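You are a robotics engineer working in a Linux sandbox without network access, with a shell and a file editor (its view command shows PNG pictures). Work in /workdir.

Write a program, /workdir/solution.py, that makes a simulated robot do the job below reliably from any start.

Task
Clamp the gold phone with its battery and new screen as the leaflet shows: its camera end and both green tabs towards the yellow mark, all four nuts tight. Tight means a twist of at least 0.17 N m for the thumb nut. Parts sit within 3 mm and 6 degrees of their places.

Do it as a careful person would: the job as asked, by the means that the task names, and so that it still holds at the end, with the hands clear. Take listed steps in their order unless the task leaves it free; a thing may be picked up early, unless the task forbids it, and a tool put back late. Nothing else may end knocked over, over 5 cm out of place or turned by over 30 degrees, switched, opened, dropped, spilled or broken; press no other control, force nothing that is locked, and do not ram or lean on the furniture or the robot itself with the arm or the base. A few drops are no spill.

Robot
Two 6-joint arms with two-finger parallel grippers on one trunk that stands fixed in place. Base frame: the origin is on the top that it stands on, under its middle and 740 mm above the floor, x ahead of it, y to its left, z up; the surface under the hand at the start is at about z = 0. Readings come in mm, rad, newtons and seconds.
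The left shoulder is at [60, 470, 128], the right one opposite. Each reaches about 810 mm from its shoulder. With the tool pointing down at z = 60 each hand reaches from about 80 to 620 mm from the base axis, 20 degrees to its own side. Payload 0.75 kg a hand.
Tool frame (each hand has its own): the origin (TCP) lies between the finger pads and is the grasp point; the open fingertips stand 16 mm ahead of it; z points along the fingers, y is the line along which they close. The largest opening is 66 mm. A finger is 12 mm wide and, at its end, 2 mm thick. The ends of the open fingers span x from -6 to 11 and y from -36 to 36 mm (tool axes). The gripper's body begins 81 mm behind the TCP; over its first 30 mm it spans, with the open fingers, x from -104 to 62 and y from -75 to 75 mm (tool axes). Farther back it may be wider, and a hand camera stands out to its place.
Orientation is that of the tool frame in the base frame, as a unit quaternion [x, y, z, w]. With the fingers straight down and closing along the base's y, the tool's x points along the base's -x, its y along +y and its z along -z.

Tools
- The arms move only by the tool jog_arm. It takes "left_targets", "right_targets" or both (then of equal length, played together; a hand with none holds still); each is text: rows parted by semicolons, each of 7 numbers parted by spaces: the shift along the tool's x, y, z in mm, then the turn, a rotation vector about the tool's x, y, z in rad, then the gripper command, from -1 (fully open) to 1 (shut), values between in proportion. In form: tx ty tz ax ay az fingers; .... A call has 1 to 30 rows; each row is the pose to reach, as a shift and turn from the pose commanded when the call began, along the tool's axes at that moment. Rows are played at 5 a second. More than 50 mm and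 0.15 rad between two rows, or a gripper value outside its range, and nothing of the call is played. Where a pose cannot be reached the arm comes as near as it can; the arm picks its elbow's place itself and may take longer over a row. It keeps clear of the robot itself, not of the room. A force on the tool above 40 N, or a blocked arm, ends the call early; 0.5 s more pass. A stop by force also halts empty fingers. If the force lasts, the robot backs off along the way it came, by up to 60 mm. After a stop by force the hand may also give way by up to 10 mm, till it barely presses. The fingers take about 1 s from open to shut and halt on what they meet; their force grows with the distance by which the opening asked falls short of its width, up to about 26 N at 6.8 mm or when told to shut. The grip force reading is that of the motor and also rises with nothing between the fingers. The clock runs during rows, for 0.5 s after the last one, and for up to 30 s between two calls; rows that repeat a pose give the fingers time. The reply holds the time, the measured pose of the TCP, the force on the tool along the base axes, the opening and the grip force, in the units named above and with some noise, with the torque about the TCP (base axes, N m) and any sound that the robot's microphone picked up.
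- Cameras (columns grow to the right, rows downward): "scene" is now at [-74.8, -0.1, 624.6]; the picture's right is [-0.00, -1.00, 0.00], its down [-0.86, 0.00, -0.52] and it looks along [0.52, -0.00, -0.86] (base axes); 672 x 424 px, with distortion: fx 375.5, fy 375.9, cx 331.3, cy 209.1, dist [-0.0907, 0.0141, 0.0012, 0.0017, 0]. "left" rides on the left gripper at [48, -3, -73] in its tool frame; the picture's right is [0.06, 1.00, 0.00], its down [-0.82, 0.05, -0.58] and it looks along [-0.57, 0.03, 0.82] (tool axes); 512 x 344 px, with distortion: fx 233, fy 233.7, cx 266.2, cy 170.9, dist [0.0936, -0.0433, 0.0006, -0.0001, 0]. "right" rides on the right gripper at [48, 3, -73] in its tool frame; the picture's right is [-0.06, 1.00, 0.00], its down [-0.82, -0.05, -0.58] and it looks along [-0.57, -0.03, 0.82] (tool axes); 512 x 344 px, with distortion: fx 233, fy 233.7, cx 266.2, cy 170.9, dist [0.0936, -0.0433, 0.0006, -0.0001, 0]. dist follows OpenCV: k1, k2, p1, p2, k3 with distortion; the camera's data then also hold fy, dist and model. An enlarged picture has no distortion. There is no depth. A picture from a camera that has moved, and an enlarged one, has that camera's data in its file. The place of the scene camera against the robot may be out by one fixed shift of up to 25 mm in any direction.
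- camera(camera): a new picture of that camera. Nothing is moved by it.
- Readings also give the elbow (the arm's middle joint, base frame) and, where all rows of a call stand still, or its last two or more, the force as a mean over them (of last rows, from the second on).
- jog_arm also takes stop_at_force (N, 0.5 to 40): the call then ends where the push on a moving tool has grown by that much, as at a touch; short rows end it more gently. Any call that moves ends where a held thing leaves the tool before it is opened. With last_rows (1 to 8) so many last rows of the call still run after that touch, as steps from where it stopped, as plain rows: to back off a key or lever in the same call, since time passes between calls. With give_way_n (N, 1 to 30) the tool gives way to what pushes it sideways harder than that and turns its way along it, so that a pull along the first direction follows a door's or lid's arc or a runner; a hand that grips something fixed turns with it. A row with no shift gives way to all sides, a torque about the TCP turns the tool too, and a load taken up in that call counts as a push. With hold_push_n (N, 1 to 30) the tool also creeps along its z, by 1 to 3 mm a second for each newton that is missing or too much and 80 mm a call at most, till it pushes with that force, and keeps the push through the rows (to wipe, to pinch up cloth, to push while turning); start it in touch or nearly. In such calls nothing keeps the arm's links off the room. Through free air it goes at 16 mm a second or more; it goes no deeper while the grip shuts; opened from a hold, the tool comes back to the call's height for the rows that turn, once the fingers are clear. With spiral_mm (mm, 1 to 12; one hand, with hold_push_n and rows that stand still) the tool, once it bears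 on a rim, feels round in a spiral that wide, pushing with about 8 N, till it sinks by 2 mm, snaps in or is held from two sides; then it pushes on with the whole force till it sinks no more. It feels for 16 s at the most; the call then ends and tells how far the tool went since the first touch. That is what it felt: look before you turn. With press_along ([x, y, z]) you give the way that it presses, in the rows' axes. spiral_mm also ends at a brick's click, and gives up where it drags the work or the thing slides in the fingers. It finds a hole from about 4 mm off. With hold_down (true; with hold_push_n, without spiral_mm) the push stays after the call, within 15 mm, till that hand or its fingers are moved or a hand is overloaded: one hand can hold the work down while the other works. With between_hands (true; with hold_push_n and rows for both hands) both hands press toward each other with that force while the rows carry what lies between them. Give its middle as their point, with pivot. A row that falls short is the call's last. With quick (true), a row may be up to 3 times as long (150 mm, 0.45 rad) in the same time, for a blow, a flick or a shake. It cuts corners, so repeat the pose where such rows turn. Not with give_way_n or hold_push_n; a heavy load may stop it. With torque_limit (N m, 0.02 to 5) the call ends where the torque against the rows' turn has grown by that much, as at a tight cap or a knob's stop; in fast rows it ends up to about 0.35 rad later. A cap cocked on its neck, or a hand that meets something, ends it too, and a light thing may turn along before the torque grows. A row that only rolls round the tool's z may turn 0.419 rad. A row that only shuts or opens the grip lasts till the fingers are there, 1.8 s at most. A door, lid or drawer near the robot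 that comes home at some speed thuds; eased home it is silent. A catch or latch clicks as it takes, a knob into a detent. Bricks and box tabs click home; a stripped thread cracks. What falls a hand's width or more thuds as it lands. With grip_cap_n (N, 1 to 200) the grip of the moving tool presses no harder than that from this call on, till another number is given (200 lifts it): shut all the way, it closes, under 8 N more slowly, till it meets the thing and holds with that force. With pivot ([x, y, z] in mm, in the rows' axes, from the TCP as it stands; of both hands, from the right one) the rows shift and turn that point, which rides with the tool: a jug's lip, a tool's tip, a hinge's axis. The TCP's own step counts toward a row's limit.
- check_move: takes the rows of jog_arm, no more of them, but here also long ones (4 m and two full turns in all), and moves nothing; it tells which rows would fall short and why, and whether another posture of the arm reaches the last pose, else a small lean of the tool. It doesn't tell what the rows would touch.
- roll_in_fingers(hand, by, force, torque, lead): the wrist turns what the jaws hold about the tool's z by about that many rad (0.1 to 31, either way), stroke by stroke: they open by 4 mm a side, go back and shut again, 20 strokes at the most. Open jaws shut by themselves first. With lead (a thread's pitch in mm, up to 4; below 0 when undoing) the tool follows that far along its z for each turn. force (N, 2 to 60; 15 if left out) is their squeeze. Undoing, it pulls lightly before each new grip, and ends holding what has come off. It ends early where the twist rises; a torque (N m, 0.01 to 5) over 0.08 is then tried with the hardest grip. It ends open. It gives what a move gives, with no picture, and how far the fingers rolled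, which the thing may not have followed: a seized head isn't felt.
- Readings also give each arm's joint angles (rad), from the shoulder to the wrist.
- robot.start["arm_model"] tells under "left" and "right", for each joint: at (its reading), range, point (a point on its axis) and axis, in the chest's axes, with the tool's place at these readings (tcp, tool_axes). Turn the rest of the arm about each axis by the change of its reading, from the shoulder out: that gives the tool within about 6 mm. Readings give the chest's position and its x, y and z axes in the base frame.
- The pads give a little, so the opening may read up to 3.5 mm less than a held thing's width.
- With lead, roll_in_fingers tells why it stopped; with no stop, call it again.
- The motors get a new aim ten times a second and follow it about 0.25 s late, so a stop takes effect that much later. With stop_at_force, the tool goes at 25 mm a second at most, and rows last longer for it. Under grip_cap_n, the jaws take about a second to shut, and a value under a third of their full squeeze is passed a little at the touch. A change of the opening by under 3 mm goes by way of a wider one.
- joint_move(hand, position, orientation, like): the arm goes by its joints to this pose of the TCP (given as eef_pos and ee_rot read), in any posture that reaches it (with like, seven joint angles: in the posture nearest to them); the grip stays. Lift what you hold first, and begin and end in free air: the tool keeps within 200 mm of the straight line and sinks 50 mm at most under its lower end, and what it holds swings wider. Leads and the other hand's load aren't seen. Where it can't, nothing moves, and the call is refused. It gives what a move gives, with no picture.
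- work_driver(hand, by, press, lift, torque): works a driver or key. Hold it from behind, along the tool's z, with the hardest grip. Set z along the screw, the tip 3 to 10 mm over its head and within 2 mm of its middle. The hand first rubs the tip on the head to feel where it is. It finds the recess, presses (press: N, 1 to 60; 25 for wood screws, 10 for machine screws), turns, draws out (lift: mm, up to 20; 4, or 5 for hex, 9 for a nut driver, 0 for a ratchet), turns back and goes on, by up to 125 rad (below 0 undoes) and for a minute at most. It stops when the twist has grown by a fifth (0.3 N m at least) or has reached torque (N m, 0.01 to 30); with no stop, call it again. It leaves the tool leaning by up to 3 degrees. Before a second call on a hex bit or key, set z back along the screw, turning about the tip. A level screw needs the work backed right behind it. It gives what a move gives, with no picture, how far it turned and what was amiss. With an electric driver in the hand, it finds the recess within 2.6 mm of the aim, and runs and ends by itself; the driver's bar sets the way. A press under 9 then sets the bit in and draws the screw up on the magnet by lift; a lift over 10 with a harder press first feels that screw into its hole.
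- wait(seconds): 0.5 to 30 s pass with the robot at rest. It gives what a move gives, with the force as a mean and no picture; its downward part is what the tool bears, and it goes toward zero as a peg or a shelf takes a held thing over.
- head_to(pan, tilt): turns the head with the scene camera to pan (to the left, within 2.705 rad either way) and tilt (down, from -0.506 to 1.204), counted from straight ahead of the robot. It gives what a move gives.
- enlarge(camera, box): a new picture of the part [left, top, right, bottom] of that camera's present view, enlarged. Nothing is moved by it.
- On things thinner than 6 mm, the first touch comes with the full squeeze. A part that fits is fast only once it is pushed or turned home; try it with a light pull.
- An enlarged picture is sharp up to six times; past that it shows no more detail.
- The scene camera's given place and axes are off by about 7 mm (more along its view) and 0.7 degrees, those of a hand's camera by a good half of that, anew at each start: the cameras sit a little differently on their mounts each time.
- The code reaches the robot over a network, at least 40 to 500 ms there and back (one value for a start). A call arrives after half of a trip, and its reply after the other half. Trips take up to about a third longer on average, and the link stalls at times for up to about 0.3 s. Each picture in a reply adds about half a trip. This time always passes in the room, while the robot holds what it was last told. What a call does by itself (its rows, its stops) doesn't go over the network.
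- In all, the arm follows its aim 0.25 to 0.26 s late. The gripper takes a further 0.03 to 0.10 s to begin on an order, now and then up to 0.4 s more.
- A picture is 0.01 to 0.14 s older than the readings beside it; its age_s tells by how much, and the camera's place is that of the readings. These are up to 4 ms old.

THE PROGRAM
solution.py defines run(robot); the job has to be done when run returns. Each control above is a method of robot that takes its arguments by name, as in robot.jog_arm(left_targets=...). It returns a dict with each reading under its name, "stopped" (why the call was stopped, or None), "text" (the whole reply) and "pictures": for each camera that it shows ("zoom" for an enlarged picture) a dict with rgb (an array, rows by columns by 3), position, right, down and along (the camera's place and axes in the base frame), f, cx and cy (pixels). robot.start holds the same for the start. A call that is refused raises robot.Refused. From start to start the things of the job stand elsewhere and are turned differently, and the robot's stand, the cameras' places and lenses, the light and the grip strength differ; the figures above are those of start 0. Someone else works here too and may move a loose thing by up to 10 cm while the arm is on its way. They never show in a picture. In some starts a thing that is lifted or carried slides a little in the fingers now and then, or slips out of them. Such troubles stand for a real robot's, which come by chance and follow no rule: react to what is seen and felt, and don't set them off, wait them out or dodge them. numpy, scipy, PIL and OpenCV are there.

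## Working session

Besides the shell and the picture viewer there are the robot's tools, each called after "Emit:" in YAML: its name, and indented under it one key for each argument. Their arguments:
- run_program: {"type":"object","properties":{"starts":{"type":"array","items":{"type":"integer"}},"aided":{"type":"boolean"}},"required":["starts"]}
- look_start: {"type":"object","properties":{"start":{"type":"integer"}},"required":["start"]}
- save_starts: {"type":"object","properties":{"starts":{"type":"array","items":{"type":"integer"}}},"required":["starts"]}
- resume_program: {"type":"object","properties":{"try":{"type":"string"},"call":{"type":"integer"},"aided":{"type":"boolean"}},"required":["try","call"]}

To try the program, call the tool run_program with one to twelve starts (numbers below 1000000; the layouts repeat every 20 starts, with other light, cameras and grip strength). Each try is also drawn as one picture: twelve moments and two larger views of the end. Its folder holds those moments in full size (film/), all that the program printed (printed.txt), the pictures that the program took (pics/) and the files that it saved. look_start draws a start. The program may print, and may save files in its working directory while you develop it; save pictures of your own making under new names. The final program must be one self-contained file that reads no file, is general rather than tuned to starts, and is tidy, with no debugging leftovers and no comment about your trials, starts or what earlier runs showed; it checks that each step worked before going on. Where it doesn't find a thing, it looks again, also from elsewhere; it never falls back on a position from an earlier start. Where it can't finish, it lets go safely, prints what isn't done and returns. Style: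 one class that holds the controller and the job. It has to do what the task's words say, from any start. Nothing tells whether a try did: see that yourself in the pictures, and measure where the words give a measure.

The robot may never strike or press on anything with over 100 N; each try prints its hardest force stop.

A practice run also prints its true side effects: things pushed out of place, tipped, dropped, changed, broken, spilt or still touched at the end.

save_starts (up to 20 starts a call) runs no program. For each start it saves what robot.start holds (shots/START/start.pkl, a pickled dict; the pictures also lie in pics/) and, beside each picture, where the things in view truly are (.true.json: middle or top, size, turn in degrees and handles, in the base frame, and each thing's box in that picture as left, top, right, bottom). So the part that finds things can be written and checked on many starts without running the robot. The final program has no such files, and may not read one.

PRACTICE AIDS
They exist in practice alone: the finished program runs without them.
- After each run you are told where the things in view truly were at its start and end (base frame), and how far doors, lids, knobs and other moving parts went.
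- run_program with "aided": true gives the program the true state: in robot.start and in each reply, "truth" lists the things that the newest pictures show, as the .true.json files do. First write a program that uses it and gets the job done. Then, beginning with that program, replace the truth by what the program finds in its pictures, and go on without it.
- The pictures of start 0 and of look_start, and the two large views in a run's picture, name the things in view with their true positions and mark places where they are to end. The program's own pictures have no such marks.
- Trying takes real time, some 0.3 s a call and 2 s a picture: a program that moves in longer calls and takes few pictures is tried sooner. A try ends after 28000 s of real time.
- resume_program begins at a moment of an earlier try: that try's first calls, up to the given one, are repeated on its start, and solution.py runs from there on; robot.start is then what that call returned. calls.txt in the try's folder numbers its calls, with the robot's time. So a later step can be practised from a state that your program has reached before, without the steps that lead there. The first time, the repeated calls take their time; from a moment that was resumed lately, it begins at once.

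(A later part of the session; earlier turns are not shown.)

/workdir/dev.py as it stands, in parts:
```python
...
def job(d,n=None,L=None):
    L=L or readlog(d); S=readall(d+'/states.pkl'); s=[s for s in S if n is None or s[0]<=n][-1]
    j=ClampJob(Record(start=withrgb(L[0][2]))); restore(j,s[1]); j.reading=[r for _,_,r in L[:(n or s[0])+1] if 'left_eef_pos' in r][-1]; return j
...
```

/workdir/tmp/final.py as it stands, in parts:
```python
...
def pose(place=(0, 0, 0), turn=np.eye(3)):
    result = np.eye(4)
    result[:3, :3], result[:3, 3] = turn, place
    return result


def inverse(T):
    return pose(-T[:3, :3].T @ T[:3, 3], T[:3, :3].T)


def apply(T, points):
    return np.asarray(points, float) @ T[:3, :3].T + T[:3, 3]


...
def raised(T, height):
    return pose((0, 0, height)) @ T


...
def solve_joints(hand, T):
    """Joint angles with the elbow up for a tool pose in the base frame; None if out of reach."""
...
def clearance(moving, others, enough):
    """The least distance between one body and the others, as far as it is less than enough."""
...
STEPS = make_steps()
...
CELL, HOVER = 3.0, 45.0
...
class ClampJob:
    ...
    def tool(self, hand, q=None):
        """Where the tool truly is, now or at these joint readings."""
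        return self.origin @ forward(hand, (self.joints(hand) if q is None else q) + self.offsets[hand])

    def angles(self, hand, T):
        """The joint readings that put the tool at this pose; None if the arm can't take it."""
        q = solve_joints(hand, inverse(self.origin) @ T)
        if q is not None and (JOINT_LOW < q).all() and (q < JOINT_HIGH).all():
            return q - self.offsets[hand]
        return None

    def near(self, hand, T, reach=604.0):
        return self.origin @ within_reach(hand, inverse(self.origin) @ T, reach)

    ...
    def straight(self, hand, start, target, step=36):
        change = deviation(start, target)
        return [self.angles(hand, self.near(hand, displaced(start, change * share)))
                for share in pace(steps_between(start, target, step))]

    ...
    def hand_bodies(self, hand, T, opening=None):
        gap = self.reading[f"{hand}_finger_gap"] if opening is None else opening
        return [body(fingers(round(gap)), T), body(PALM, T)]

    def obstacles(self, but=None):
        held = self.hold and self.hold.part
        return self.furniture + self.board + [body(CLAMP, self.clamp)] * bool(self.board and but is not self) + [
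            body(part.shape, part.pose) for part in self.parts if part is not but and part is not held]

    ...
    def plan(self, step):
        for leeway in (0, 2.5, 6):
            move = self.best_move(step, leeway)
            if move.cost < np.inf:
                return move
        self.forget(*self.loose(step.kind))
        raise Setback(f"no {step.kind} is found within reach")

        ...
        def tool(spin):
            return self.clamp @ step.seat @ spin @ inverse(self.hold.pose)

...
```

Emit:
run_program:
  starts: [0,4,7,11,14,17,29,36,38,21,22,23]
  aided: true

```text
start 0: the program ran to its end; ended at 1865 s after 799 calls; force stops 0; side effects: none; picture: runs/025_start0/film.png
truly, at the start (base frame, mm): corner stop middle [167.0, 97.0, 14.0], turned -136.0 degrees; corner stop middle [368.0, -148.0, 22.0], turned -116.0 degrees; corner stop middle [435.0, -394.0, 14.0], turned -113.0 degrees; corner stop middle [326.0, -230.0, 22.0], turned -11.0 degrees; silicone mat middle [277.0, 411.0, 19.0], turned -90.0 degrees; blue battery middle [372.0, 256.0, 18.0], turned -90.0 degrees; gold phone body middle [277.0, 256.0, 20.0], turned -90.0 degrees; new screen middle [467.0, 256.0, 18.0], turned -90.0 degrees; foam pad middle [372.0, 411.0, 20.0], turned -90.0 degrees; pressure plate middle [528.0, 479.0, 22.0], turned -118.0 degrees; cross bar middle [205.0, -360.0, 10.0], turned 27.0 degrees; cross bar middle [537.0, -239.0, 11.0], turned 141.0 degrees; buffer ring middle [474.0, -167.0, 13.0], turned -7.0 degrees; buffer ring middle [192.0, -142.0, 5.0], turned -178.0 degrees; buffer ring middle [200.0, -66.0, 5.0], turned -180.0 degrees; buffer ring middle [393.0, -320.0, 13.0], turned 119.0 degrees
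truly, at the end (base frame, mm): corner stop middle [400.0, 112.0, 34.0], turned 0.0 degrees; corner stop middle [344.0, -10.0, 34.0], turned -180.0 degrees; corner stop middle [344.0, 112.0, 34.0], turned 90.0 degrees; corner stop middle [400.0, -10.0, 34.0], turned -90.0 degrees; silicone mat middle [371.0, 52.0, 22.0], turned -90.0 degrees; gold phone body middle [373.0, 51.0, 29.0], turned -90.0 degrees; new screen middle [371.0, 51.0, 34.0], turned -90.0 degrees; foam pad middle [372.0, 51.0, 40.0], turned -90.0 degrees; pressure plate middle [372.0, 51.0, 58.0], turned -90.0 degrees; cross bar middle [372.0, 21.0, 58.0], turned 180.0 degrees; cross bar middle [371.0, 81.0, 58.0], turned 180.0 degrees; buffer ring middle [424.0, 20.0, 68.0], turned 21.0 degrees; buffer ring middle [423.0, 81.0, 68.0], turned -150.0 degrees; buffer ring middle [320.0, 21.0, 68.0], turned -36.0 degrees; buffer ring middle [320.0, 80.0, 68.0], turned 167.0 degrees; thumb nut middle [320.0, 81.0, 79.0], turned 132.0 degrees
The phone is clamped and all four nuts are tight.

start 4: the program ran to its end; ended at 1868 s after 866 calls; force stops 0; side effects: none; picture: runs/025_start4/film.png
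truly, at the start (base frame, mm): corner stop middle [187.0, -341.0, 14.0], turned -163.0 degrees; corner stop middle [371.0, -284.0, 22.0], turned 65.0 degrees; corner stop middle [500.0, -300.0, 22.0], turned -65.0 degrees; silicone mat middle [277.0, 411.0, 19.0], turned -90.0 degrees; blue battery middle [372.0, 256.0, 18.0], turned -90.0 degrees; gold phone body middle [277.0, 256.0, 20.0], turned -90.0 degrees; new screen middle [467.0, 256.0, 18.0], turned -90.0 degrees; foam pad middle [372.0, 411.0, 20.0], turned -90.0 degrees; pressure plate middle [534.0, 456.0, 19.0], turned 83.0 degrees; cross bar middle [199.0, -203.0, 9.0], turned 109.0 degrees; cross bar middle [492.0, -194.0, 13.0], turned -90.0 degrees; buffer ring middle [164.0, 94.0, 5.0], turned 6.0 degrees; buffer ring middle [403.0, -371.0, 5.0], turned 36.0 degrees; buffer ring middle [415.0, -176.0, 13.0], turned 31.0 degrees; buffer ring middle [247.0, -56.0, 13.0], turned -62.0 degrees; thumb nut middle [215.0, 31.0, 12.0], turned 97.0 degrees
truly, at the end (base frame, mm): corner stop middle [344.0, 113.0, 34.0], turned 90.0 degrees; corner stop middle [344.0, -10.0, 34.0], turned 180.0 degrees; corner stop middle [400.0, -10.0, 34.0], turned -90.0 degrees; corner stop middle [400.0, 113.0, 34.0], turned 0.0 degrees; silicone mat middle [371.0, 52.0, 22.0], turned -90.0 degrees; gold phone body middle [372.0, 51.0, 29.0], turned -90.0 degrees; new screen middle [372.0, 52.0, 34.0], turned -90.0 degrees; foam pad middle [372.0, 52.0, 40.0], turned -90.0 degrees; pressure plate middle [372.0, 51.0, 58.0], turned 90.0 degrees; cross bar middle [372.0, 22.0, 58.0], turned 0.0 degrees; cross bar middle [372.0, 81.0, 58.0], turned 0.0 degrees; buffer ring middle [319.0, 21.0, 68.0], turned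 19.0 degrees; buffer ring middle [320.0, 81.0, 68.0], turned 37.0 degrees; buffer ring middle [423.0, 81.0, 68.0], turned 106.0 degrees; buffer ring middle [423.0, 21.0, 68.0], turned -48.0 degrees; thumb nut middle [135.0, -40.0, 12.0], turned 30.0 degrees
Trying again: stopped in row 5 (right hand): the held thing left the tool; the commanded pose is now the measured one.
Giving up: the thumb nut could not be put on.
Not done: put on a thumb nut, tighten a thumb nut, tighten a thumb nut, tighten a thumb nut, tighten a thumb nut.

start 7: the program ran to its end; ended at 1602 s after 772 calls; force stops 0; side effects: none; picture: runs/025_start7/film.png
truly, at the start (base frame, mm): corner stop middle [372.0, -388.0, 14.0], turned 144.0 degrees; corner stop middle [318.0, -78.0, 22.0], turned -177.0 degrees; corner stop middle [272.0, 92.0, 22.0], turned -94.0 degrees; silicone mat middle [277.0, 411.0, 19.0], turned -90.0 degrees; blue battery middle [372.0, 256.0, 18.0], turned -90.0 degrees; gold phone body middle [277.0, 256.0, 20.0], turned -90.0 degrees; new screen middle [467.0, 256.0, 18.0], turned -90.0 degrees; foam pad middle [372.0, 411.0, 20.0], turned -90.0 degrees; pressure plate middle [520.0, 389.0, 22.0], turned 102.0 degrees; cross bar middle [245.0, -108.0, 13.0], turned -116.0 degrees; cross bar middle [486.0, -123.0, 13.0], turned 86.0 degrees; buffer ring middle [212.0, 170.0, 5.0], turned -117.0 degrees; buffer ring middle [469.0, 71.0, 13.0], turned 176.0 degrees; buffer ring middle [563.0, -198.0, 5.0], turned -164.0 degrees; thumb nut middle [244.0, 11.0, 15.0], turned -3.0 degrees; thumb nut middle [443.0, -102.0, 15.0], turned -118.0 degrees
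truly, at the end (base frame, mm): corner stop middle [344.0, 112.0, 34.0], turned 90.0 degrees; corner stop middle [400.0, -11.0, 34.0], turned -90.0 degrees; corner stop middle [400.0, 112.0, 34.0], turned 0.0 degrees; corner stop middle [344.0, -11.0, 34.0], turned 180.0 degrees; silicone mat middle [372.0, 50.0, 22.0], turned -90.0 degrees; gold phone body middle [372.0, 51.0, 29.0], turned -90.0 degrees; new screen middle [372.0, 50.0, 34.0], turned -90.0 degrees; foam pad middle [373.0, 50.0, 40.0], turned -90.0 degrees; pressure plate middle [373.0, 50.0, 58.0], turned 90.0 degrees; cross bar middle [372.0, 21.0, 58.0], turned 180.0 degrees; cross bar middle [373.0, 80.0, 58.0], turned 180.0 degrees; buffer ring middle [319.0, 21.0, 68.0], turned -166.0 degrees; buffer ring middle [424.0, 20.0, 68.0], turned 22.0 degrees; buffer ring middle [424.0, 80.0, 68.0], turned -50.0 degrees; buffer ring middle [320.0, 80.0, 68.0], turned -119.0 degrees; thumb nut middle [320.0, 21.0, 79.0], turned -14.0 degrees
The phone is clamped and all four nuts are tight.

start 11: the program ran to its end; ended at 1861 s after 826 calls; force stops 0; side effects: none; picture: runs/025_start11/film.png
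truly, at the start (base frame, mm): corner stop middle [190.0, 172.0, 14.0], turned -65.0 degrees; corner stop middle [365.0, -317.0, 22.0], turned 27.0 degrees; corner stop middle [489.0, -121.0, 22.0], turned -53.0 degrees; corner stop middle [65.0, -251.0, 14.0], turned -3.0 degrees; silicone mat middle [277.0, 411.0, 19.0], turned -90.0 degrees; blue battery middle [372.0, 256.0, 18.0], turned -90.0 degrees; gold phone body middle [277.0, 256.0, 20.0], turned -90.0 degrees; new screen middle [467.0, 256.0, 18.0], turned -90.0 degrees; foam pad middle [372.0, 411.0, 20.0], turned -90.0 degrees; pressure plate middle [550.0, 403.0, 19.0], turned 27.0 degrees; cross bar middle [442.0, -194.0, 13.0], turned -90.0 degrees; cross bar middle [501.0, -251.0, 13.0], turned -100.0 degrees; buffer ring middle [312.0, -377.0, 5.0], turned 130.0 degrees; buffer ring middle [312.0, -208.0, 13.0], turned 39.0 degrees; buffer ring middle [606.0, -196.0, 5.0], turned 32.0 degrees; buffer ring middle [94.0, -13.0, 5.0], turned -68.0 degrees
truly, at the end (base frame, mm): corner stop middle [400.0, 113.0, 34.0], turned 0.0 degrees; corner stop middle [344.0, -10.0, 34.0], turned 180.0 degrees; corner stop middle [344.0, 113.0, 34.0], turned 90.0 degrees; corner stop middle [400.0, -10.0, 34.0], turned -90.0 degrees; silicone mat middle [373.0, 52.0, 22.0], turned -90.0 degrees; gold phone body middle [373.0, 52.0, 29.0], turned -90.0 degrees; new screen middle [372.0, 51.0, 34.0], turned -90.0 degrees; foam pad middle [372.0, 51.0, 40.0], turned -90.0 degrees; pressure plate middle [373.0, 51.0, 58.0], turned -90.0 degrees; cross bar middle [372.0, 21.0, 58.0], turned 180.0 degrees; cross bar middle [372.0, 81.0, 58.0], turned 0.0 degrees; buffer ring middle [320.0, 22.0, 68.0],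 turned 55.0 degrees; buffer ring middle [424.0, 82.0, 68.0], turned 98.0 degrees; buffer ring middle [320.0, 82.0, 68.0], turned 72.0 degrees; thumb nut middle [424.0, 81.0, 79.0], turned 154.0 degrees; thumb nut middle [320.0, 22.0, 79.0], turned 130.0 degrees
The phone is clamped and all four nuts are tight.

start 14: the program ran to its end; ended at 1874 s after 842 calls; force stops 0; side effects: none; picture: runs/025_start14/film.png
truly, at the start (base frame, mm): corner stop middle [128.0, -93.0, 14.0], turned -22.0 degrees; corner stop middle [501.0, -248.0, 22.0], turned 75.0 degrees; corner stop middle [430.0, -441.0, 14.0], turned -113.0 degrees; corner stop middle [444.0, -156.0, 22.0], turned -91.0 degrees; silicone mat middle [277.0, 361.0, 19.0], turned -90.0 degrees; blue battery middle [372.0, 206.0, 18.0], turned -90.0 degrees; gold phone body middle [277.0, 206.0, 20.0], turned -90.0 degrees; new screen middle [467.0, 206.0, 18.0], turned -90.0 degrees; foam pad middle [372.0, 361.0, 20.0], turned -90.0 degrees; pressure plate middle [489.0, 420.0, 27.0], turned 41.0 degrees; cross bar middle [442.0, -320.0, 13.0], turned -90.0 degrees; cross bar middle [319.0, -387.0, 13.0], turned -173.0 degrees; buffer ring middle [567.0, -286.0, 5.0], turned 145.0 degrees; buffer ring middle [219.0, -274.0, 9.0], turned -28.0 degrees; buffer ring middle [606.0, -259.0, 5.0], turned -176.0 degrees; buffer ring middle [378.0, -462.0, 5.0], turned 109.0 degrees
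truly, at the end (base frame, mm): corner stop middle [401.0, 61.0, 34.0], turned 0.0 degrees; corner stop middle [345.0, -61.0, 34.0], turned 180.0 degrees; corner stop middle [344.0, 62.0, 34.0], turned 90.0 degrees; corner stop middle [401.0, -61.0, 34.0], turned -90.0 degrees; silicone mat middle [372.0, 1.0, 22.0], turned -90.0 degrees; gold phone body middle [373.0, 0.0, 29.0], turned -90.0 degrees; new screen middle [372.0, 0.0, 34.0], turned -90.0 degrees; foam pad middle [372.0, 0.0, 40.0], turned -90.0 degrees; pressure plate middle [372.0, 0.0, 58.0], turned -90.0 degrees; cross bar middle [373.0, 31.0, 58.0], turned 180.0 degrees; cross bar middle [372.0, -30.0, 58.0], turned 0.0 degrees; buffer ring middle [425.0, -30.0, 68.0], turned 69.0 degrees; buffer ring middle [425.0, 31.0, 68.0], turned -113.0 degrees; thumb nut middle [321.0, 30.0, 79.0], turned -117.0 degrees; thumb nut middle [425.0, -30.0, 79.0], turned -77.0 degrees; thumb nut middle [321.0, -30.0, 79.0], turned 41.0 degrees
Trying again: the corner stop is not where it was.
Trying again: stopped in row 11 (right hand): the held thing left the tool; the commanded pose is now the measured one.
The phone is clamped and all four nuts are tight.

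start 17: the program ran to its end; ended at 1748 s after 745 calls; force stops 0; side effects: none; picture: runs/025_start17/film.png
truly, at the start (base frame, mm): corner stop middle [136.0, 192.0, 14.0], turned 107.0 degrees; corner stop middle [349.0, -164.0, 22.0], turned 58.0 degrees; corner stop middle [77.0, -48.0, 14.0], turned 149.0 degrees; corner stop middle [226.0, -161.0, 22.0], turned 81.0 degrees; silicone mat middle [227.0, 411.0, 19.0], turned -90.0 degrees; blue battery middle [322.0, 256.0, 18.0], turned -90.0 degrees; gold phone body middle [227.0, 256.0, 20.0], turned -90.0 degrees; new screen middle [417.0, 256.0, 18.0], turned -90.0 degrees; foam pad middle [322.0, 411.0, 20.0], turned -90.0 degrees; pressure plate middle [463.0, 419.0, 25.0], turned -16.0 degrees; cross bar middle [386.0, -367.0, 11.0], turned 94.0 degrees; cross bar middle [408.0, -135.0, 13.0], turned 82.0 degrees; buffer ring middle [278.0, -213.0, 13.0], turned 31.0 degrees; buffer ring middle [224.0, 17.0, 13.0], turned 101.0 degrees; buffer ring middle [348.0, -329.0, 13.0], turned 179.0 degrees; buffer ring middle [238.0, -87.0, 13.0], turned 129.0 degrees
truly, at the end (base frame, mm): corner stop middle [350.0, 112.0, 34.0], turned 0.0 degrees; corner stop middle [350.0, -10.0, 34.0], turned -90.0 degrees; corner stop middle [294.0, 112.0, 34.0], turned 90.0 degrees; corner stop middle [294.0, -10.0, 34.0], turned 180.0 degrees; silicone mat middle [322.0, 51.0, 22.0], turned -90.0 degrees; gold phone body middle [321.0, 51.0, 29.0], turned -90.0 degrees; new screen middle [323.0, 51.0, 34.0], turned -90.0 degrees; foam pad middle [322.0, 51.0, 40.0], turned -90.0 degrees; pressure plate middle [322.0, 51.0, 58.0], turned -90.0 degrees; cross bar middle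 [322.0, 81.0, 58.0], turned 180.0 degrees; cross bar middle [322.0, 21.0, 58.0], turned -180.0 degrees; buffer ring middle [375.0, 82.0, 68.0], turned 89.0 degrees; buffer ring middle [374.0, 22.0, 68.0], turned -82.0 degrees; buffer ring middle [270.0, 81.0, 68.0], turned -122.0 degrees; buffer ring middle [270.0, 21.0, 68.0], turned 9.0 degrees; thumb nut middle [270.0, 21.0, 79.0], turned 125.0 degrees
The phone is clamped and all four nuts are tight.

start 29: the program ran to its end; ended at 664 s after 336 calls; force stops 0; side effects: none; picture: runs/025_start29/film.png
truly, at the start (base frame, mm): corner stop middle [488.0, 2.0, 22.0], turned -137.0 degrees; corner stop middle [536.0, -382.0, 14.0], turned 65.0 degrees; corner stop middle [233.0, -23.0, 22.0], turned 69.0 degrees; corner stop middle [150.0, -9.0, 14.0], turned 172.0 degrees; silicone mat middle [277.0, 411.0, 19.0], turned -90.0 degrees; blue battery middle [372.0, 256.0, 18.0], turned -90.0 degrees; gold phone body middle [277.0, 256.0, 20.0], turned -90.0 degrees; new screen middle [467.0, 256.0, 18.0], turned -90.0 degrees; foam pad middle [372.0, 411.0, 20.0], turned -90.0 degrees; pressure plate middle [494.0, 400.0, 28.0], turned 16.0 degrees; cross bar middle [266.0, -372.0, 10.0], turned -91.0 degrees; cross bar middle [622.0, -254.0, 5.0], turned 131.0 degrees; buffer ring middle [480.0, -47.0, 13.0], turned 88.0 degrees; buffer ring middle [255.0, 122.0, 13.0], turned 60.0 degrees; buffer ring middle [219.0, -303.0, 9.0], turned 82.0 degrees; buffer ring middle [120.0, -143.0, 5.0], turned 71.0 degrees
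truly, at the end (base frame, mm): corner stop middle [344.0, 112.0, 34.0], turned 90.0 degrees; corner stop middle [400.0, 112.0, 34.0], turned 0.0 degrees; corner stop middle [400.0, -10.0, 34.0], turned -90.0 degrees; corner stop middle [344.0, -10.0, 34.0], turned 180.0 degrees; silicone mat middle [372.0, 51.0, 23.0], turned -90.0 degrees; gold phone body middle [372.0, 51.0, 29.0], turned -90.0 degrees; new screen middle [372.0, 52.0, 34.0], turned -90.0 degrees; foam pad middle [372.0, 51.0, 40.0], turned -90.0 degrees; pressure plate middle [496.0, 404.0, 27.0], turned 15.0 degrees; cross bar middle [266.0, -373.0, 10.0], turned -91.0 degrees; cross bar middle [622.0, -254.0, 5.0], turned 131.0 degrees; buffer ring middle [480.0, -47.0, 13.0], turned 88.0 degrees; buffer ring middle [255.0, 122.0, 13.0], turned 60.0 degrees; buffer ring middle [219.0, -303.0, 9.0], turned 81.0 degrees; buffer ring middle [120.0, -143.0, 5.0], turned 71.0 degrees; thumb nut middle [168.0, -316.0, 7.0], turned -67.0 degrees
Trying again: stopped in row 9 (left hand): the held thing left the tool; the commanded pose is now the measured one.
Trying again: there is no free way.
Trying again: there is no free way.
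Trying again: there is no free way.
Trying again: there is no free way.
Trying again: there is no free way.
Trying again: there is no free way.
Trying again: there is no free way.
Trying again: there is no free way.
Trying again: there is no free way.
Trying again: there is no free way.
Trying again: there is no free way.
Trying again: there is no free way.
Trying again: there is no free way.
Trying again: there is no free way.
Trying again: there is no free way.
Giving up: the pressure plate could not be put on.
Not done: put on a pressure plate, put on a cross bar, put on a cross bar, put on a buffer ring, put on a buffer ring, put on a buffer ring, put on a buffer ring, put on a thumb nut, put on a thumb nut, put on a thumb nut, put on a thumb nut, tighten a thumb nut, tighten a thumb nut, tighten a thumb nut, tighten a thumb nut.

start 36: the program ran to its end; ended at 1936 s after 821 calls; force stops 0; side effects: none; picture: runs/025_start36/film.png
truly, at the start (base frame, mm): corner stop middle [488.0, 50.0, 22.0], turned -145.0 degrees; corner stop middle [463.0, -288.0, 22.0], turned 174.0 degrees; corner stop middle [185.0, -217.0, 14.0], turned 158.0 degrees; corner stop middle [598.0, -222.0, 14.0], turned 67.0 degrees; silicone mat middle [277.0, 411.0, 19.0], turned -90.0 degrees; blue battery middle [372.0, 256.0, 18.0], turned -90.0 degrees; gold phone body middle [277.0, 256.0, 20.0], turned -90.0 degrees; new screen middle [467.0, 255.0, 18.0], turned -86.0 degrees; foam pad middle [372.0, 411.0, 20.0], turned -90.0 degrees; pressure plate middle [555.0, 321.0, 19.0], turned -177.0 degrees; cross bar middle [331.0, -156.0, 13.0], turned -96.0 degrees; cross bar middle [433.0, -168.0, 13.0], turned -167.0 degrees; buffer ring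 middle [106.0, -281.0, 5.0], turned -41.0 degrees; buffer ring middle [546.0, -198.0, 5.0], turned 51.0 degrees; buffer ring middle [194.0, -365.0, 5.0], turned 113.0 degrees; buffer ring middle [337.0, -336.0, 13.0], turned -54.0 degrees
truly, at the end (base frame, mm): corner stop middle [401.0, 113.0, 34.0], turned 0.0 degrees; corner stop middle [400.0, -10.0, 34.0], turned -90.0 degrees; corner stop middle [344.0, -10.0, 34.0], turned 180.0 degrees; corner stop middle [344.0, 113.0, 34.0], turned 89.0 degrees; silicone mat middle [372.0, 52.0, 22.0], turned -90.0 degrees; gold phone body middle [373.0, 51.0, 29.0], turned -90.0 degrees; new screen middle [372.0, 51.0, 34.0], turned -90.0 degrees; foam pad middle [372.0, 51.0, 40.0], turned -90.0 degrees; pressure plate middle [373.0, 51.0, 58.0], turned -90.0 degrees; cross bar middle [372.0, 22.0, 58.0], turned -180.0 degrees; cross bar middle [372.0, 82.0, 58.0], turned -180.0 degrees; buffer ring middle [424.0, 22.0, 68.0], turned -158.0 degrees; buffer ring middle [321.0, 22.0, 68.0], turned 94.0 degrees; thumb nut middle [320.0, 21.0, 79.0], turned -52.0 degrees; thumb nut middle [320.0, 81.0, 79.0], turned 40.0 degrees; thumb nut middle [424.0, 81.0, 79.0], turned 168.0 degrees
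Trying again: the corner stop is not where it was.
Trying again: the battery does not sit as it should.
The phone is clamped and all four nuts are tight.

start 38: the program ran to its end; ended at 1901 s after 959 calls; force stops 0; side effects: none; picture: runs/025_start38/film.png
truly, at the start (base frame, mm): corner stop middle [246.0, -212.0, 22.0], turned -128.0 degrees; corner stop middle [137.0, -231.0, 14.0], turned -26.0 degrees; corner stop middle [315.0, -89.0, 22.0], turned 160.0 degrees; corner stop middle [195.0, -196.0, 22.0], turned 9.0 degrees; silicone mat middle [227.0, 411.0, 19.0], turned -90.0 degrees; blue battery middle [322.0, 256.0, 18.0], turned -90.0 degrees; gold phone body middle [227.0, 256.0, 20.0], turned -90.0 degrees; new screen middle [417.0, 256.0, 18.0], turned -90.0 degrees; foam pad middle [322.0, 411.0, 20.0], turned -90.0 degrees; pressure plate middle [505.0, 395.0, 19.0], turned 21.0 degrees; cross bar middle [173.0, 44.0, 13.0], turned 27.0 degrees; cross bar middle [418.0, -251.0, 13.0], turned 98.0 degrees; buffer ring middle [217.0, -23.0, 13.0], turned -84.0 degrees; buffer ring middle [369.0, -144.0, 13.0], turned -1.0 degrees; buffer ring middle [338.0, -346.0, 9.0], turned -82.0 degrees; buffer ring middle [201.0, -347.0, 9.0], turned 35.0 degrees
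truly, at the end (base frame, mm): corner stop middle [294.0, 113.0, 34.0], turned 90.0 degrees; corner stop middle [350.0, -10.0, 34.0], turned -89.0 degrees; corner stop middle [294.0, -10.0, 34.0], turned 179.0 degrees; corner stop middle [350.0, 113.0, 34.0], turned 0.0 degrees; silicone mat middle [322.0, 52.0, 22.0], turned -90.0 degrees; gold phone body middle [322.0, 51.0, 29.0], turned -90.0 degrees; new screen middle [322.0, 51.0, 34.0], turned -90.0 degrees; foam pad middle [322.0, 51.0, 40.0], turned -90.0 degrees; pressure plate middle [322.0, 51.0, 58.0], turned -90.0 degrees; cross bar middle [322.0, 22.0, 58.0], turned 0.0 degrees; cross bar middle [323.0, 82.0, 58.0], turned 180.0 degrees; buffer ring middle [271.0, 21.0, 68.0], turned -39.0 degrees; buffer ring middle [374.0, 82.0, 68.0], turned 128.0 degrees; buffer ring middle [270.0, 82.0, 68.0], turned -180.0 degrees; thumb nut middle [270.0, 22.0, 79.0], turned 34.0 degrees; thumb nut middle [270.0, 82.0, 79.0], turned -80.0 degrees
Trying again: the buffer ring is not where it was.
Trying again: the fingers do not meet the buffer ring as they should.
Trying again: stopped in row 4 (right hand): the held thing left the tool; the commanded pose is now the measured one.
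Trying again: the buffer ring is not where it was.
Trying again: the buffer ring is not where it was.
The phone is clamped and all four nuts are tight.

start 21: the program ran to its end; ended at 2009 s after 880 calls; force stops 0; side effects: none; picture: runs/025_start21/film.png
truly, at the start (base frame, mm): corner stop middle [324.0, -246.0, 22.0], turned 119.0 degrees; corner stop middle [338.0, -96.0, 22.0], turned -86.0 degrees; corner stop middle [243.0, -262.0, 22.0], turned 78.0 degrees; corner stop middle [425.0, -284.0, 22.0], turned 92.0 degrees; silicone mat middle [277.0, 411.0, 19.0], turned -90.0 degrees; blue battery middle [372.0, 256.0, 18.0], turned -90.0 degrees; gold phone body middle [277.0, 256.0, 20.0], turned -90.0 degrees; new screen middle [467.0, 256.0, 18.0], turned -90.0 degrees; foam pad middle [372.0, 411.0, 20.0], turned -90.0 degrees; pressure plate middle [509.0, 497.0, 21.0], turned 116.0 degrees; cross bar middle [284.0, -157.0, 13.0], turned 160.0 degrees; cross bar middle [532.0, -247.0, 11.0], turned -20.0 degrees; buffer ring middle [377.0, -263.0, 13.0], turned 29.0 degrees; buffer ring middle [182.0, -206.0, 5.0], turned -75.0 degrees; buffer ring middle [353.0, -329.0, 13.0], turned -96.0 degrees; buffer ring middle [263.0, -322.0, 13.0], turned -136.0 degrees
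truly, at the end (base frame, mm): corner stop middle [345.0, -11.0, 34.0], turned 180.0 degrees; corner stop middle [401.0, 111.0, 34.0], turned 0.0 degrees; corner stop middle [401.0, -11.0, 34.0], turned -90.0 degrees; corner stop middle [344.0, 112.0, 34.0], turned 89.0 degrees; silicone mat middle [373.0, 51.0, 22.0], turned -90.0 degrees; gold phone body middle [373.0, 51.0, 29.0], turned -90.0 degrees; new screen middle [373.0, 50.0, 34.0], turned -90.0 degrees; foam pad middle [373.0, 50.0, 40.0], turned -90.0 degrees; pressure plate middle [372.0, 50.0, 58.0], turned 90.0 degrees; cross bar middle [373.0, 81.0, 58.0], turned 0.0 degrees; cross bar middle [372.0, 21.0, 58.0], turned 0.0 degrees; buffer ring middle [321.0, 21.0, 68.0], turned -77.0 degrees; buffer ring middle [425.0, 81.0, 68.0], turned -136.0 degrees; buffer ring middle [321.0, 80.0, 68.0], turned -52.0 degrees; thumb nut middle [321.0, 21.0, 79.0], turned 108.0 degrees; thumb nut middle [321.0, 81.0, 79.0], turned -1.0 degrees
Trying again: the corner stop is not where it was.
The phone is clamped and all four nuts are tight.

start 22: the program ran to its end; ended at 2060 s after 915 calls; force stops 0; side effects: none; picture: runs/025_start22/film.png
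truly, at the start (base frame, mm): corner stop middle [361.0, -379.0, 22.0], turned -165.0 degrees; corner stop middle [106.0, -107.0, 14.0], turned 29.0 degrees; corner stop middle [453.0, -414.0, 14.0], turned 163.0 degrees; corner stop middle [426.0, -325.0, 22.0], turned 6.0 degrees; silicone mat middle [227.0, 361.0, 19.0], turned -90.0 degrees; blue battery middle [322.0, 206.0, 18.0], turned -90.0 degrees; gold phone body middle [227.0, 206.0, 20.0], turned -90.0 degrees; new screen middle [417.0, 206.0, 18.0], turned -90.0 degrees; foam pad middle [322.0, 361.0, 20.0], turned -90.0 degrees; pressure plate middle [503.0, 351.0, 19.0], turned 62.0 degrees; cross bar middle [378.0, -200.0, 13.0], turned 90.0 degrees; cross bar middle [559.0, -276.0, 5.0], turned -157.0 degrees; buffer ring middle [166.0, 19.0, 8.0], turned -85.0 degrees; buffer ring middle [425.0, 17.0, 13.0], turned 122.0 degrees; buffer ring middle [422.0, -177.0, 13.0], turned -58.0 degrees; buffer ring middle [225.0, -323.0, 13.0], turned 132.0 degrees
truly, at the end (base frame, mm): corner stop middle [351.0, -58.0, 34.0], turned -89.0 degrees; corner stop middle [349.0, 64.0, 34.0], turned 0.0 degrees; corner stop middle [294.0, -59.0, 34.0], turned -179.0 degrees; corner stop middle [293.0, 64.0, 34.0], turned 91.0 degrees; silicone mat middle [321.0, 2.0, 22.0], turned -89.0 degrees; gold phone body middle [322.0, 3.0, 29.0], turned -89.0 degrees; new screen middle [321.0, 2.0, 34.0], turned -90.0 degrees; foam pad middle [322.0, 2.0, 40.0], turned -89.0 degrees; pressure plate middle [322.0, 3.0, 58.0], turned 90.0 degrees; cross bar middle [321.0, -28.0, 58.0], turned 1.0 degrees; cross bar middle [321.0, 34.0, 58.0], turned -179.0 degrees; buffer ring middle [269.0, 32.0, 68.0], turned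 16.0 degrees; buffer ring middle [373.0, 34.0, 68.0], turned 180.0 degrees; buffer ring middle [375.0, -27.0, 68.0], turned 171.0 degrees; buffer ring middle [270.0, -27.0, 68.0], turned 144.0 degrees; thumb nut middle [374.0, -27.0, 79.0], turned 110.0 degrees
The phone is clamped and all four nuts are tight.

start 23: the program ran to its end; ended at 2101 s after 940 calls; force stops 0; side effects: none; picture: runs/025_start23/film.png
truly, at the start (base frame, mm): corner stop middle [442.0, -147.0, 22.0], turned -77.0 degrees; corner stop middle [395.0, -414.0, 13.0], turned -179.0 degrees; corner stop middle [449.0, -338.0, 22.0], turned -114.0 degrees; corner stop middle [216.0, -213.0, 22.0], turned 54.0 degrees; silicone mat middle [227.0, 361.0, 19.0], turned -90.0 degrees; blue battery middle [322.0, 206.0, 18.0], turned -90.0 degrees; gold phone body middle [227.0, 206.0, 20.0], turned -90.0 degrees; new screen middle [417.0, 206.0, 18.0], turned -90.0 degrees; foam pad middle [322.0, 361.0, 20.0], turned -90.0 degrees; pressure plate middle [488.0, 348.0, 19.0], turned -70.0 degrees; cross bar middle [278.0, -342.0, 13.0], turned 82.0 degrees; cross bar middle [349.0, -176.0, 13.0], turned -70.0 degrees; buffer ring middle [218.0, 22.0, 13.0], turned 125.0 degrees; buffer ring middle [119.0, -208.0, 5.0], turned 87.0 degrees; buffer ring middle [170.0, -195.0, 9.0], turned 109.0 degrees; buffer ring middle [124.0, -83.0, 5.0], turned 113.0 degrees
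truly, at the end (base frame, mm): corner stop middle [350.0, 61.0, 34.0], turned 0.0 degrees; corner stop middle [293.0, 61.0, 34.0], turned 90.0 degrees; corner stop middle [350.0, -61.0, 34.0], turned -90.0 degrees; corner stop middle [293.0, -61.0, 34.0], turned 180.0 degrees; silicone mat middle [322.0, 0.0, 22.0], turned -90.0 degrees; gold phone body middle [322.0, 0.0, 29.0], turned -91.0 degrees; new screen middle [321.0, 0.0, 34.0], turned -90.0 degrees; foam pad middle [322.0, 1.0, 40.0], turned -90.0 degrees; pressure plate middle [322.0, 0.0, 58.0], turned -90.0 degrees; cross bar middle [322.0, -29.0, 58.0], turned 0.0 degrees; cross bar middle [322.0, 30.0, 58.0], turned -180.0 degrees; buffer ring middle [374.0, 30.0, 68.0], turned -37.0 degrees; buffer ring middle [374.0, -30.0, 68.0], turned 177.0 degrees; buffer ring middle [270.0, 31.0, 68.0], turned -55.0 degrees; thumb nut middle [270.0, -30.0, 79.0], turned 93.0 degrees; thumb nut middle [270.0, 30.0, 79.0], turned 171.0 degrees
Trying again: the corner stop does not go in.
Trying again: stopped in row 9 (right hand): the held thing left the tool; the commanded pose is now the measured one.
Trying again: the cross bar does not sit as it should.
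Trying again: stopped in row 8 (right hand): the held thing left the tool; the commanded pose is now the measured one.
The phone is clamped and all four nuts are tight.
```

```bash
cd /workdir; for s in 0 4 7 11 14 17 29 36 38 21 22 23; do ./sum.sh 25 $s | cut -c1-1250; done; grep -h LOOSEN runs/025_*/dev.txt | cut -c1-200 | head -20
```

```text
0  s0.11 S20 |61 0r:wX~v |90 1r:~v |110 2l:w~v |133 3r c3 stage: |147 3l:~v |170 4l:~v |191 5l:~v |212 6l:v |231 7l:~v |252 8l:~v |272 9l t9 L9:v |291 10r c1 t7 L14:~v |314 11r c4 t11 L11 stage: |316 11r c4 t7 stage: |329 11l:~v |351 12l:~v |369 13r c1 L15:w~v |393 14l c1 L15:~v |413 15r c1 L15:~v |437 16r L15:voooooooO |502 17r c2 L30:voooooooO |568 18r c1 L15:wvooooooO |639 19r c1 L15:vooooooO.............-0.37 .-0.37 ..-0.4 ......-0.36  END job END 799 1865s
4  s0.12 S20 |62 0r:~v |81 1r:~v |102 2r c3 stage: |117 2l:wXw~v |150 3r c4 L15 stage: |165 3l:~v |186 4l:~v |204 5l:~v |221 6l:v |241 7l:~v |260 8l:~v |281 9l t9 L9:wv |299 10r L13:~v |322 11r c4 L30: |325 11r c4 stage: |339 11l L15:~v |363 12l:~v |384 13l L15:w~v |405 14r c3 L30:~v |428 15r c1 L15:~v |449 16l:vooooooO |504 17r c2 L30:vooooooO |561 18r c1 L15: <572 pick stopped in row 5 (right hand): the held thing le> s0.09 S20 |580 18r c5 t90 L45:vooooooO |653 19l c23 t90 stage: |666 19l c23 t90 stage: |680 19l c23 t90 stage: |693 19l c23 t90 stage: |706 19l c23 t90 stage: |720 19l c23 t90 stage: |735 19l c23 t90 stage: |748 19l c23 t90 stage: |760 19l c23 t90 stage: |773 19l c23 t90 stage: |786 19l c23 t90 stage: |799 19l c23 t90 stage: |811 19l c23 t90 stage: |827 19l c23 t90 stage: |840 19l c23 t90 stage: |852 19l c23 t90 stage: END job END 866 1868s
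7  s0.13 S20 |61 0r:w~v |83 1r:~~v |107 2l:~v |127 3r c3 stage: |144 3l:~v |166 4l:~v |186 5l:~v |206 6l:Xv |232 7l:X~v |260 8l:~v |281 9l t12 L12:wv |301 10r c1 L13:~v |323 11r c4 stage: |337 11l L15:~v |361 12l:~v |380 13r c1 L15:~v |402 14l:~v |426 15r c3 L30:w~v |449 16l:vooooooO |508 17r c2 L30:vooooooO |568 18r c1 L15:vooooooO |636 19r L15:wvooooooO.-0.39 .-0.47 ....-0.43 ....-0.43  END job END 772 1602s
11  s0.12 S20 |67 0r:~v |88 1r L15:w~v |108 2l:wX~v |141 3r c3 stage: |155 3l:~v |177 4l:w~v |199 5l:~v |219 6l:XXXXv |265 7l:~v |284 8l:~v |305 9l:wv |326 10r c1 L14: |330 10r c1 L15: |332 10r c2 L12:~v |354 11r c5 stage: |366 11l:~v |389 12r L15:w~v |412 13l L15:w~v |435 14r c3 L30:~v |457 15r c2 L15:w~v |482 16r L15:wvooooooO |539 17l L15:wvooooooO |599 18r c2 L15:vooooooO |665 19r c1 L15:wvooooooO.....-0.46 ..........-0.37 ..........-0.36 ....-0.38  END job END 826 1861s
14  s0.13 S20 |59 0r:~v |80 1r:~v |101 2l: s0.01 <107 advance the corner stop is not where it was> s0.14 S20 |112 2l c2 L15:w~v |135 3r c3 stage: |153 3l:~v |177 4l:w~v |198 5l:~v |219 6l L14:v |238 7l:Xw~v |266 8l:~v |284 9l t13:wXwXwv |319 10r: <330 seat stopped in row 11 (right hand): the held thing l> s0.09 S20 |336 10r:w~v |360 11r c1 L15: |363 11r c2 L13:~v |387 12r:w~v |411 13r L15:~v |431 14r c1 t34 L9:~~v |454 15r c2 L30:~v |474 16r:voooooooO |533 17r c2 L15:voooooooO |605 18r L15:vooooooO |670 19r c5 L30:wvooooooO.......-0.47 ....-0.38 ........-0.43 .....-0.49  END job END 842 1874s
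17  s0.16 S20 |60 0r:~v |81 1r:~v |102 2l:~v |125 3r c5 L29 stage: |140 3l:~v |162 4l c4 L30 stage: |175 4l:~v |194 5l:~v |216 6l:v |233 7l:~v |254 8l:~v |273 9l t9 L9:v |291 10r:~v |313 11r c3 L30:X~v |341 12r:~v |360 13l:w~v |384 14r c2 L30:w~v |409 15r L15:~v |427 16l:vooooooO |485 17r c2 L30:vooooooO |547 18r L15:vooooooO |608 19r c2 L30:wvooooooO....-0.42 .-0.46 .-0.54 .-0.49  END job END 745 1748s
29  s0.13 S20 |61 0r:~v |82 1r:~v |104 2r c3 stage: |117 2l:~v |140 3r c5 L16 stage: |159 3l:~v |180 4l:~v |202 5l:~v |223 6l:XXXXv |266 7l:~v |287 8l:~v |307 9l t12 L12: <315 seat stopped in row 9 (left hand): the held thing lef> s0.53 S20 |322 9l t12 L12: <322 advance there is no free way> S20 |323 9l t12 L12: <323 advance there is no free way> S20 |324 9l t12 L12: <324 advance there is no free way> S20 |325 9l t12 L12: <325 advance there is no free way> S20 |326 9l t12 L12: <326 advance there is no free way> S20 |327 9l t12 L12: <327 advance there is no free way> S20 |328 9l t12 L12: <328 advance there is no free way> S20 |329 9l t12 L12: <329 advance there is no free way> S20 |330 9l t12 L12: <330 advance there is no free way> S20 |331 9l t12 L12: <331 advance there is no free way> S20 |332 9l t12 L12: <332 advance there is no free way> S20 |333 9l t12 L12: <333 advance there is no free way> S20 |334 9l t12 L12: <334 advance there is no free way> S20 |335 9l t12 L12: <335 advance there is no free way> S20 |336 9l t12 L12: <336 advance there is no free way> END job END 336 644s
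36  s0.11 S20 |64 0r:~v |83 1r L16:~v |106 2l c5 L15 stage: |120 2l L15:~v |142 3r c5 L30 stage: s0.06 <148 advance the corner stop is not where it was> s0.15 S20 |153 3r c4 stage: |169 3l L15:~v |193 4l:~v |210 5l:~v |230 6l:v <248 seat the battery does not sit as it should> S20 |252 7l:~v |275 8l:~v |294 9l L13:wv |314 10r c1 L15:w~v |339 11r c6 L30:wXw~v |372 12r L15:~v |395 13r c1 L15:~v |415 14r c3 L30:~v |438 15r c2 L15:w~v |459 16l:vooooooO |519 17l:wvoooooooO |584 18l L15:wvoooooooO |658 19r c1 L15:vooooooO.-0.39 ....-0.36 -0.36! O...-0.37 ........-0.47  END job END 821 1936s
38  s0.12 S20 |68 0r:~v |88 1r:~v |107 2l c2 L31:wX~v |140 3r c3 stage: |156 3l:~v |178 4l c4 L30 stage: |190 4l:~v |211 5l:~v |230 6l:XXXXv |275 7l:~v |295 8l:~v |314 9l:wv |333 10l t6:~v |354 11r c3 L30:~v |377 12l:~v |399 13r L15: s0.00 <404 advance the buffer ring is not where it was> s0.31 S20 |409 13r L15:~v |429 14r c5 t90 L45: |431 14r c5 t85 L40: s0.50 <442 pick the fingers do not meet the buffer ring as they > s0.28 S20 |449 14r c4 t92 L47:~v |471 15r c7 t90 L47: <481 pick stopped in row 4 (right hand): the held thing le> s0.38 S20 |493 15r c9 t90 L30 stage: s0.33 <496 advance the buffer ring is not where it was> s0.41 s0.23 s0.29 s0.24 S20 |532 15l c2 t53 L23: s0.33 |537 15l c3 t60 L16: s0.22 <541 advance the buffer ring is not where it was> s0.40 s0.20 s0.29 s0.22 s0.32 s0.43 S20 |607 15r c9 t90 L33 stage: s0.32 |610 15r c2 t42:~v |630 16l:wvooooooO |689 17r c2 L30:wvooooooO |750 18r L15:vooooooO |819 19r L15:wvoooooooO..-0.36 .-0.48 .-0.5 ......-0.41  END job END 959 1901s
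21  s0.12 S20 |61 0r:~v |81 1r:~v |103 2r c3 stage: |116 2l:w~v |140 3r c3 stage: s0.00 <145 advance the corner stop is not where it was> s0.16 S20 |150 3r c3 stage: |165 3l:~v |190 4l:~v |211 5l:~v |231 6l:XXXXXXXv |299 7l:~v |317 8l:w~v |339 9l t6:wXwXw s0.41XwXwXwv |399 10r L14:~v |423 11r c4 L15 stage: |436 11l:~v |460 12r:w~v |483 13r c1 L15:~v |503 14r c3 L30:~v |524 15r L15:~v |545 16l:vooooooO |603 17l:vooooooO |664 18r c4 t89 L44:wvooooooO |736 19r c9 L30:vooooooO.-0.46 ..........-0.41 .-0.38 ...-0.39  END job END 880 2009s
22  s0.11 S20 |67 0r:w~v |88 1r:w~v |109 2l L15:~v |131 3r c3 stage: |148 3l:~v |171 4l:wXw~~~X~v |213 5l:w~v |235 6l:v |252 7l:wX~v |278 8l:~v |299 9l:wXv |326 10r:w~v |348 11r c3 L15:~v |370 12r:~v |391 13r:~v |413 14l: s0.36 |419 14l c1 L15: |422 14l L15:~v |446 15l c23 t91 stage: s0.54 |458 15r c5 t90 L45: |462 15r c9 t94 L34 stage: |478 15l:~v |502 16r:wvoooooooO |568 17l:voooooooO |638 18r:wvooooooooO |711 19r c5 L30:wvoooooooO...........-0.38 ................-0.2! O.......-0.37 ..-0.41 ......-0.39  END job END 915 2059s
23  s0.11 S20 |64 0r:~v |84 1r:~v |104 2r c3 L15:~~~X~~~X~~~X~~~XwX~~~Xw~~~X~~~X~~~X~~~X <243 insert the corner stop does not go in> S20 |252 2r c4 stage: |264 2l c1:~v |289 3r c9 t89 L29 stage: |306 3l: |311 3l:~v |331 4l:~v |352 5l:~v |374 6l:v |394 7l:~v |415 8l:~v |436 9l t6:v |454 10r:~v |476 11r L15: <486 seat stopped in row 9 (right hand): the held thing le> s0.13 S20 |492 11r L15: |494 11r c2:~v <517 seat the cross bar does not sit as it should> S20 |522 12r:~v |541 13r:~v |562 14l:~v |588 15r t36 L22:w~v |613 16r:vooooooO |673 17r L15:voooooooO |740 18r: <750 seat stopped in row 8 (right hand): the held thing le> s0.16 S20 |756 18r:wvoooooooO |823 19r c5 t89 L46:vooooooO......-0.44 .......-0.46 .-0.56 .-0.49  END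 job END 940 2101s
[778 1829s 52.3m] LOOSEN 0.03:0.26 0.08:0.26 0.14:0.23 0.19:0.18 0.24:0.17 0.29:0.14 0.34:0.09 0.39:0.07 0.45:-0.07 0.50:0.04 0.54:0.14 0.59:0.37
[797 1861s 53.8m] LOOSEN 0.04:0.12 0.09:0.21 0.13:0.28 0.18:0.31 0.23:0.28 0.29:0.22 0.34:0.24 0.39:0.19 0.44:0.19 0.49:0.21 0.53:0.15 0.59:0.14
[806 1829s 52.0m] LOOSEN 0.03:0.35 0.08:0.33 0.14:0.3 0.19:0.29 0.23:0.27 0.29:0.2 0.34:0.26 0.39:0.2 0.44:0.14 0.49:0.08 0.54:0.13 0.59:0.0
[824 1858s 53.3m] LOOSEN 0.04:0.11 0.09:0.08 0.14:0.11 0.19:0.26 0.22:0.32 0.28:0.36 0.33:0.29 0.38:0.3 0.43:0.3 0.48:0.22 0.54:0.17 0.58:0.17
[817 1821s 55.1m] LOOSEN 0.03:0.42 0.08:0.38 0.13:0.36 0.18:0.35 0.24:0.24 0.29:0.26 0.34:0.24 0.39:0.18 0.44:0.21 0.49:0.16 0.54:0.17 0.59:0.19
[840 1869s 57.0m] LOOSEN 0.04:0.07 0.10:0.09 0.14:0.09 0.19:0.18 0.23:0.26 0.28:0.3 0.33:0.46 0.38:0.44 0.43:0.4 0.48:0.41 0.53:0.34 0.58:0.27
[724 1710s 47.6m] LOOSEN 0.03:0.32 0.09:0.21 0.14:0.2 0.18:0.15 0.23:0.22 0.29:0.22 0.33:0.18 0.38:0.18 0.44:0.17 0.48:0.33 0.53:0.34 0.59:0.31
[743 1743s 48.9m] LOOSEN 0.03:0.35 0.08:0.29 0.13:0.3 0.18:0.29 0.24:0.23 0.29:0.18 0.34:0.15 0.39:0.1 0.44:0.02 0.49:0.16 0.53:0.37 0.58:0.41
[859 1974s 57.0m] LOOSEN 0.03:0.34 0.08:0.3 0.13:0.21 0.18:0.34 0.23:0.28 0.29:0.27 0.33:0.22 0.38:0.22 0.43:0.19 0.49:0.24 0.54:0.09 0.59:0.15
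[878 2005s 58.3m] LOOSEN 0.04:0.24 0.09:0.18 0.14:0.19 0.20:-0.03 0.24:0.14 0.29:0.18 0.34:0.14 0.39:0.16 0.43:0.27 0.48:0.27 0.53:0.26 0.58:0.25
[894 2025s 58.1m] LOOSEN 0.04:0.19 0.09:0.11 0.14:0.14 0.20:0.02 0.24:0.05 0.29:0.08 0.34:0.22 0.38:0.29 0.43:0.29 0.48:0.25 0.54:0.25 0.59:0.14
[913 2055s 59.2m] LOOSEN 0.05:0.04 0.09:0.11 0.13:0.22 0.18:0.37 0.23:0.31 0.28:0.27 0.33:0.27 0.38:0.22 0.43:0.18 0.48:0.2 0.54:0.16 0.59:0.17
[801 1902s 53.1m] LOOSEN 0.03:0.29 0.09:0.39 0.13:0.4 0.19:0.31 0.24:0.27 0.29:0.27 0.34:0.22 0.39:0.22 0.44:0.12 0.49:0.14 0.54:0.11 0.60:0.14
[819 1932s 54.7m] LOOSEN 0.03:0.22 0.08:0.23 0.14:0.15 0.19:0.17 0.24:0.11 0.29:0.03 0.34:0.05 0.39:0.07 0.43:0.18 0.49:0.23 0.53:0.31 0.58:0.25
[939 1872s 56.8m] LOOSEN 0.03:0.29 0.08:0.24 0.14:0.21 0.18:0.19 0.24:0.14 0.29:0.04 0.34:0.13 0.39:0.08 0.44:0.18 0.48:0.26 0.53:0.41 0.58:0.44
[957 1897s 57.9m] LOOSEN 0.04:0.21 0.08:0.14 0.15:-0.05 0.19:0.12 0.24:0.07 0.29:0.09 0.33:0.24 0.38:0.31 0.43:0.28 0.49:0.24 0.54:0.2 0.58:0.19
[751 1569s 45.3m] LOOSEN 0.04:0.04 0.09:0.06 0.14:0.09 0.18:0.22 0.23:0.38 0.28:0.41 0.33:0.48 0.38:0.4 0.43:0.36 0.48:0.37 0.54:0.28 0.59:0.29
[770 1598s 46.6m] LOOSEN 0.04:0.11 0.09:0.07 0.14:0.01 0.19:0.03 0.24:0.31 0.28:0.47 0.33:0.38 0.38:0.35 0.43:0.32 0.48:0.28 0.53:0.27 0.58:0.22
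```

```bash
cd /workdir && ./sum.sh 25 29 307 323; cat > tmp/chk.py <<'E'
from dev import *
d='runs/025_start29'; j=job(d,323); m=j.plan(STEPS[9]); print(j.hold,j.parked,j.opening,j.reading['left_finger_gap'])
T=m.part.pose@m.take.spin@m.grip.pose; tg=j.near('left',raised(T,HOVER))
for name,P in (('start',j.tool('left')),('target',tg)):
    print(name,apply(inverse(j.origin),P[:3,3]),j.angles('left',P),[ (round(b.low[2],1),round(clearance(b,j.obstacles(),50),1)) for b in j.hand_bodies('left',P)])
for rise in (0,20,45,75,110,160):
    top=max(j.tool('left')[2,3],tg[2,3])+rise; o=j.near('left',raised(tg,top-tg[2,3]),603); print(rise,j.angles('left',o),solve_joints('left',inverse(j.origin)@o),[q is None for q in j.straight('left',o,tg)])
E
python3 -m tmp.chk
```

```text
307 sight foam pad score 0.91 n 67 [-0.3 -0.4 0.4 -0.2 -0.1 0.]
307 PLAN 9 pressure plate left cost 0.18 at [496. 395. 15.] tilt 12 lean 12 0 seat
309 sight pressure plate score 0.92 n 113 [1.3 0.4 -1.2 0.3 -0.6 -0.]
311 settle True 1 miss [-0.81 -0.24 -0.05] trim [0. 0. 0.]
312 fingers 0 gap 17.1 force 33.0
312 STOPPED 314 stopped in row 9 (left hand): the held thing left the tool
315 SETBACK in seat stopped in row 9 (left hand): the held thing left the tool
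316 fingers 0 gap 0.0 force 26.4
320 sight pressure plate score 0.53 n 102 [-5.6 -0.6 -1.6 -2. 0.5 -1.6]
321 ident scene pressure plate [392. 75. 63.] up 0.98 merit 0.29
322 ident scene pressure plate [501. 399. 28.] up 0.98 merit 0.76
322 SURVEY 20
322 PLAN 9 pressure plate left cost 0.17 at [498. 399. 14.] tilt 12 lean 12 0 seat
322 SETBACK in advance there is no free way
323 SURVEY 20
323 PLAN 9 pressure plate left cost 0.17 at [498. 399. 14.] tilt 12 lean 12 0 seat
323 SETBACK in advance there is no free way
29 
None {'left', 'right'} {'left': 30, 'right': 35} 0.0
start [336.33 468.52 257.69] [-0.   -0.29  1.78  0.    1.66 -0.  ] [(np.float64(240.6), 50), (np.float64(315.9), 50)]
target [506.47 399.36  85.14] [0.13 0.53 1.31 0.05 1.54 0.27] [(np.float64(68.1), np.float64(27.6)), (np.float64(142.4), 50)]
0 None [0.15 0.57 0.65 0.03 2.13 0.4 ] [False, False, False, False, False, False, False]
20 None [0.15 0.64 0.44 0.03 2.26 0.4 ] [True, False, False, False, False, False, False]
45 None [0.15 0.62 0.39 0.04 2.34 0.41] [True, False, False, False, False, False, False, False]
75 None [0.15 0.55 0.39 0.04 2.4  0.41] [True, True, False, False, False, False, False, False, False]
110 None [0.15 0.47 0.39 0.04 2.48 0.41] [True, True, False, False, False, False, False, False, False, False]
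160 None [0.15 0.34 0.39 0.05 2.61 0.42] [True, True, True, False, False, False, False, False, False, False, False, False]
```

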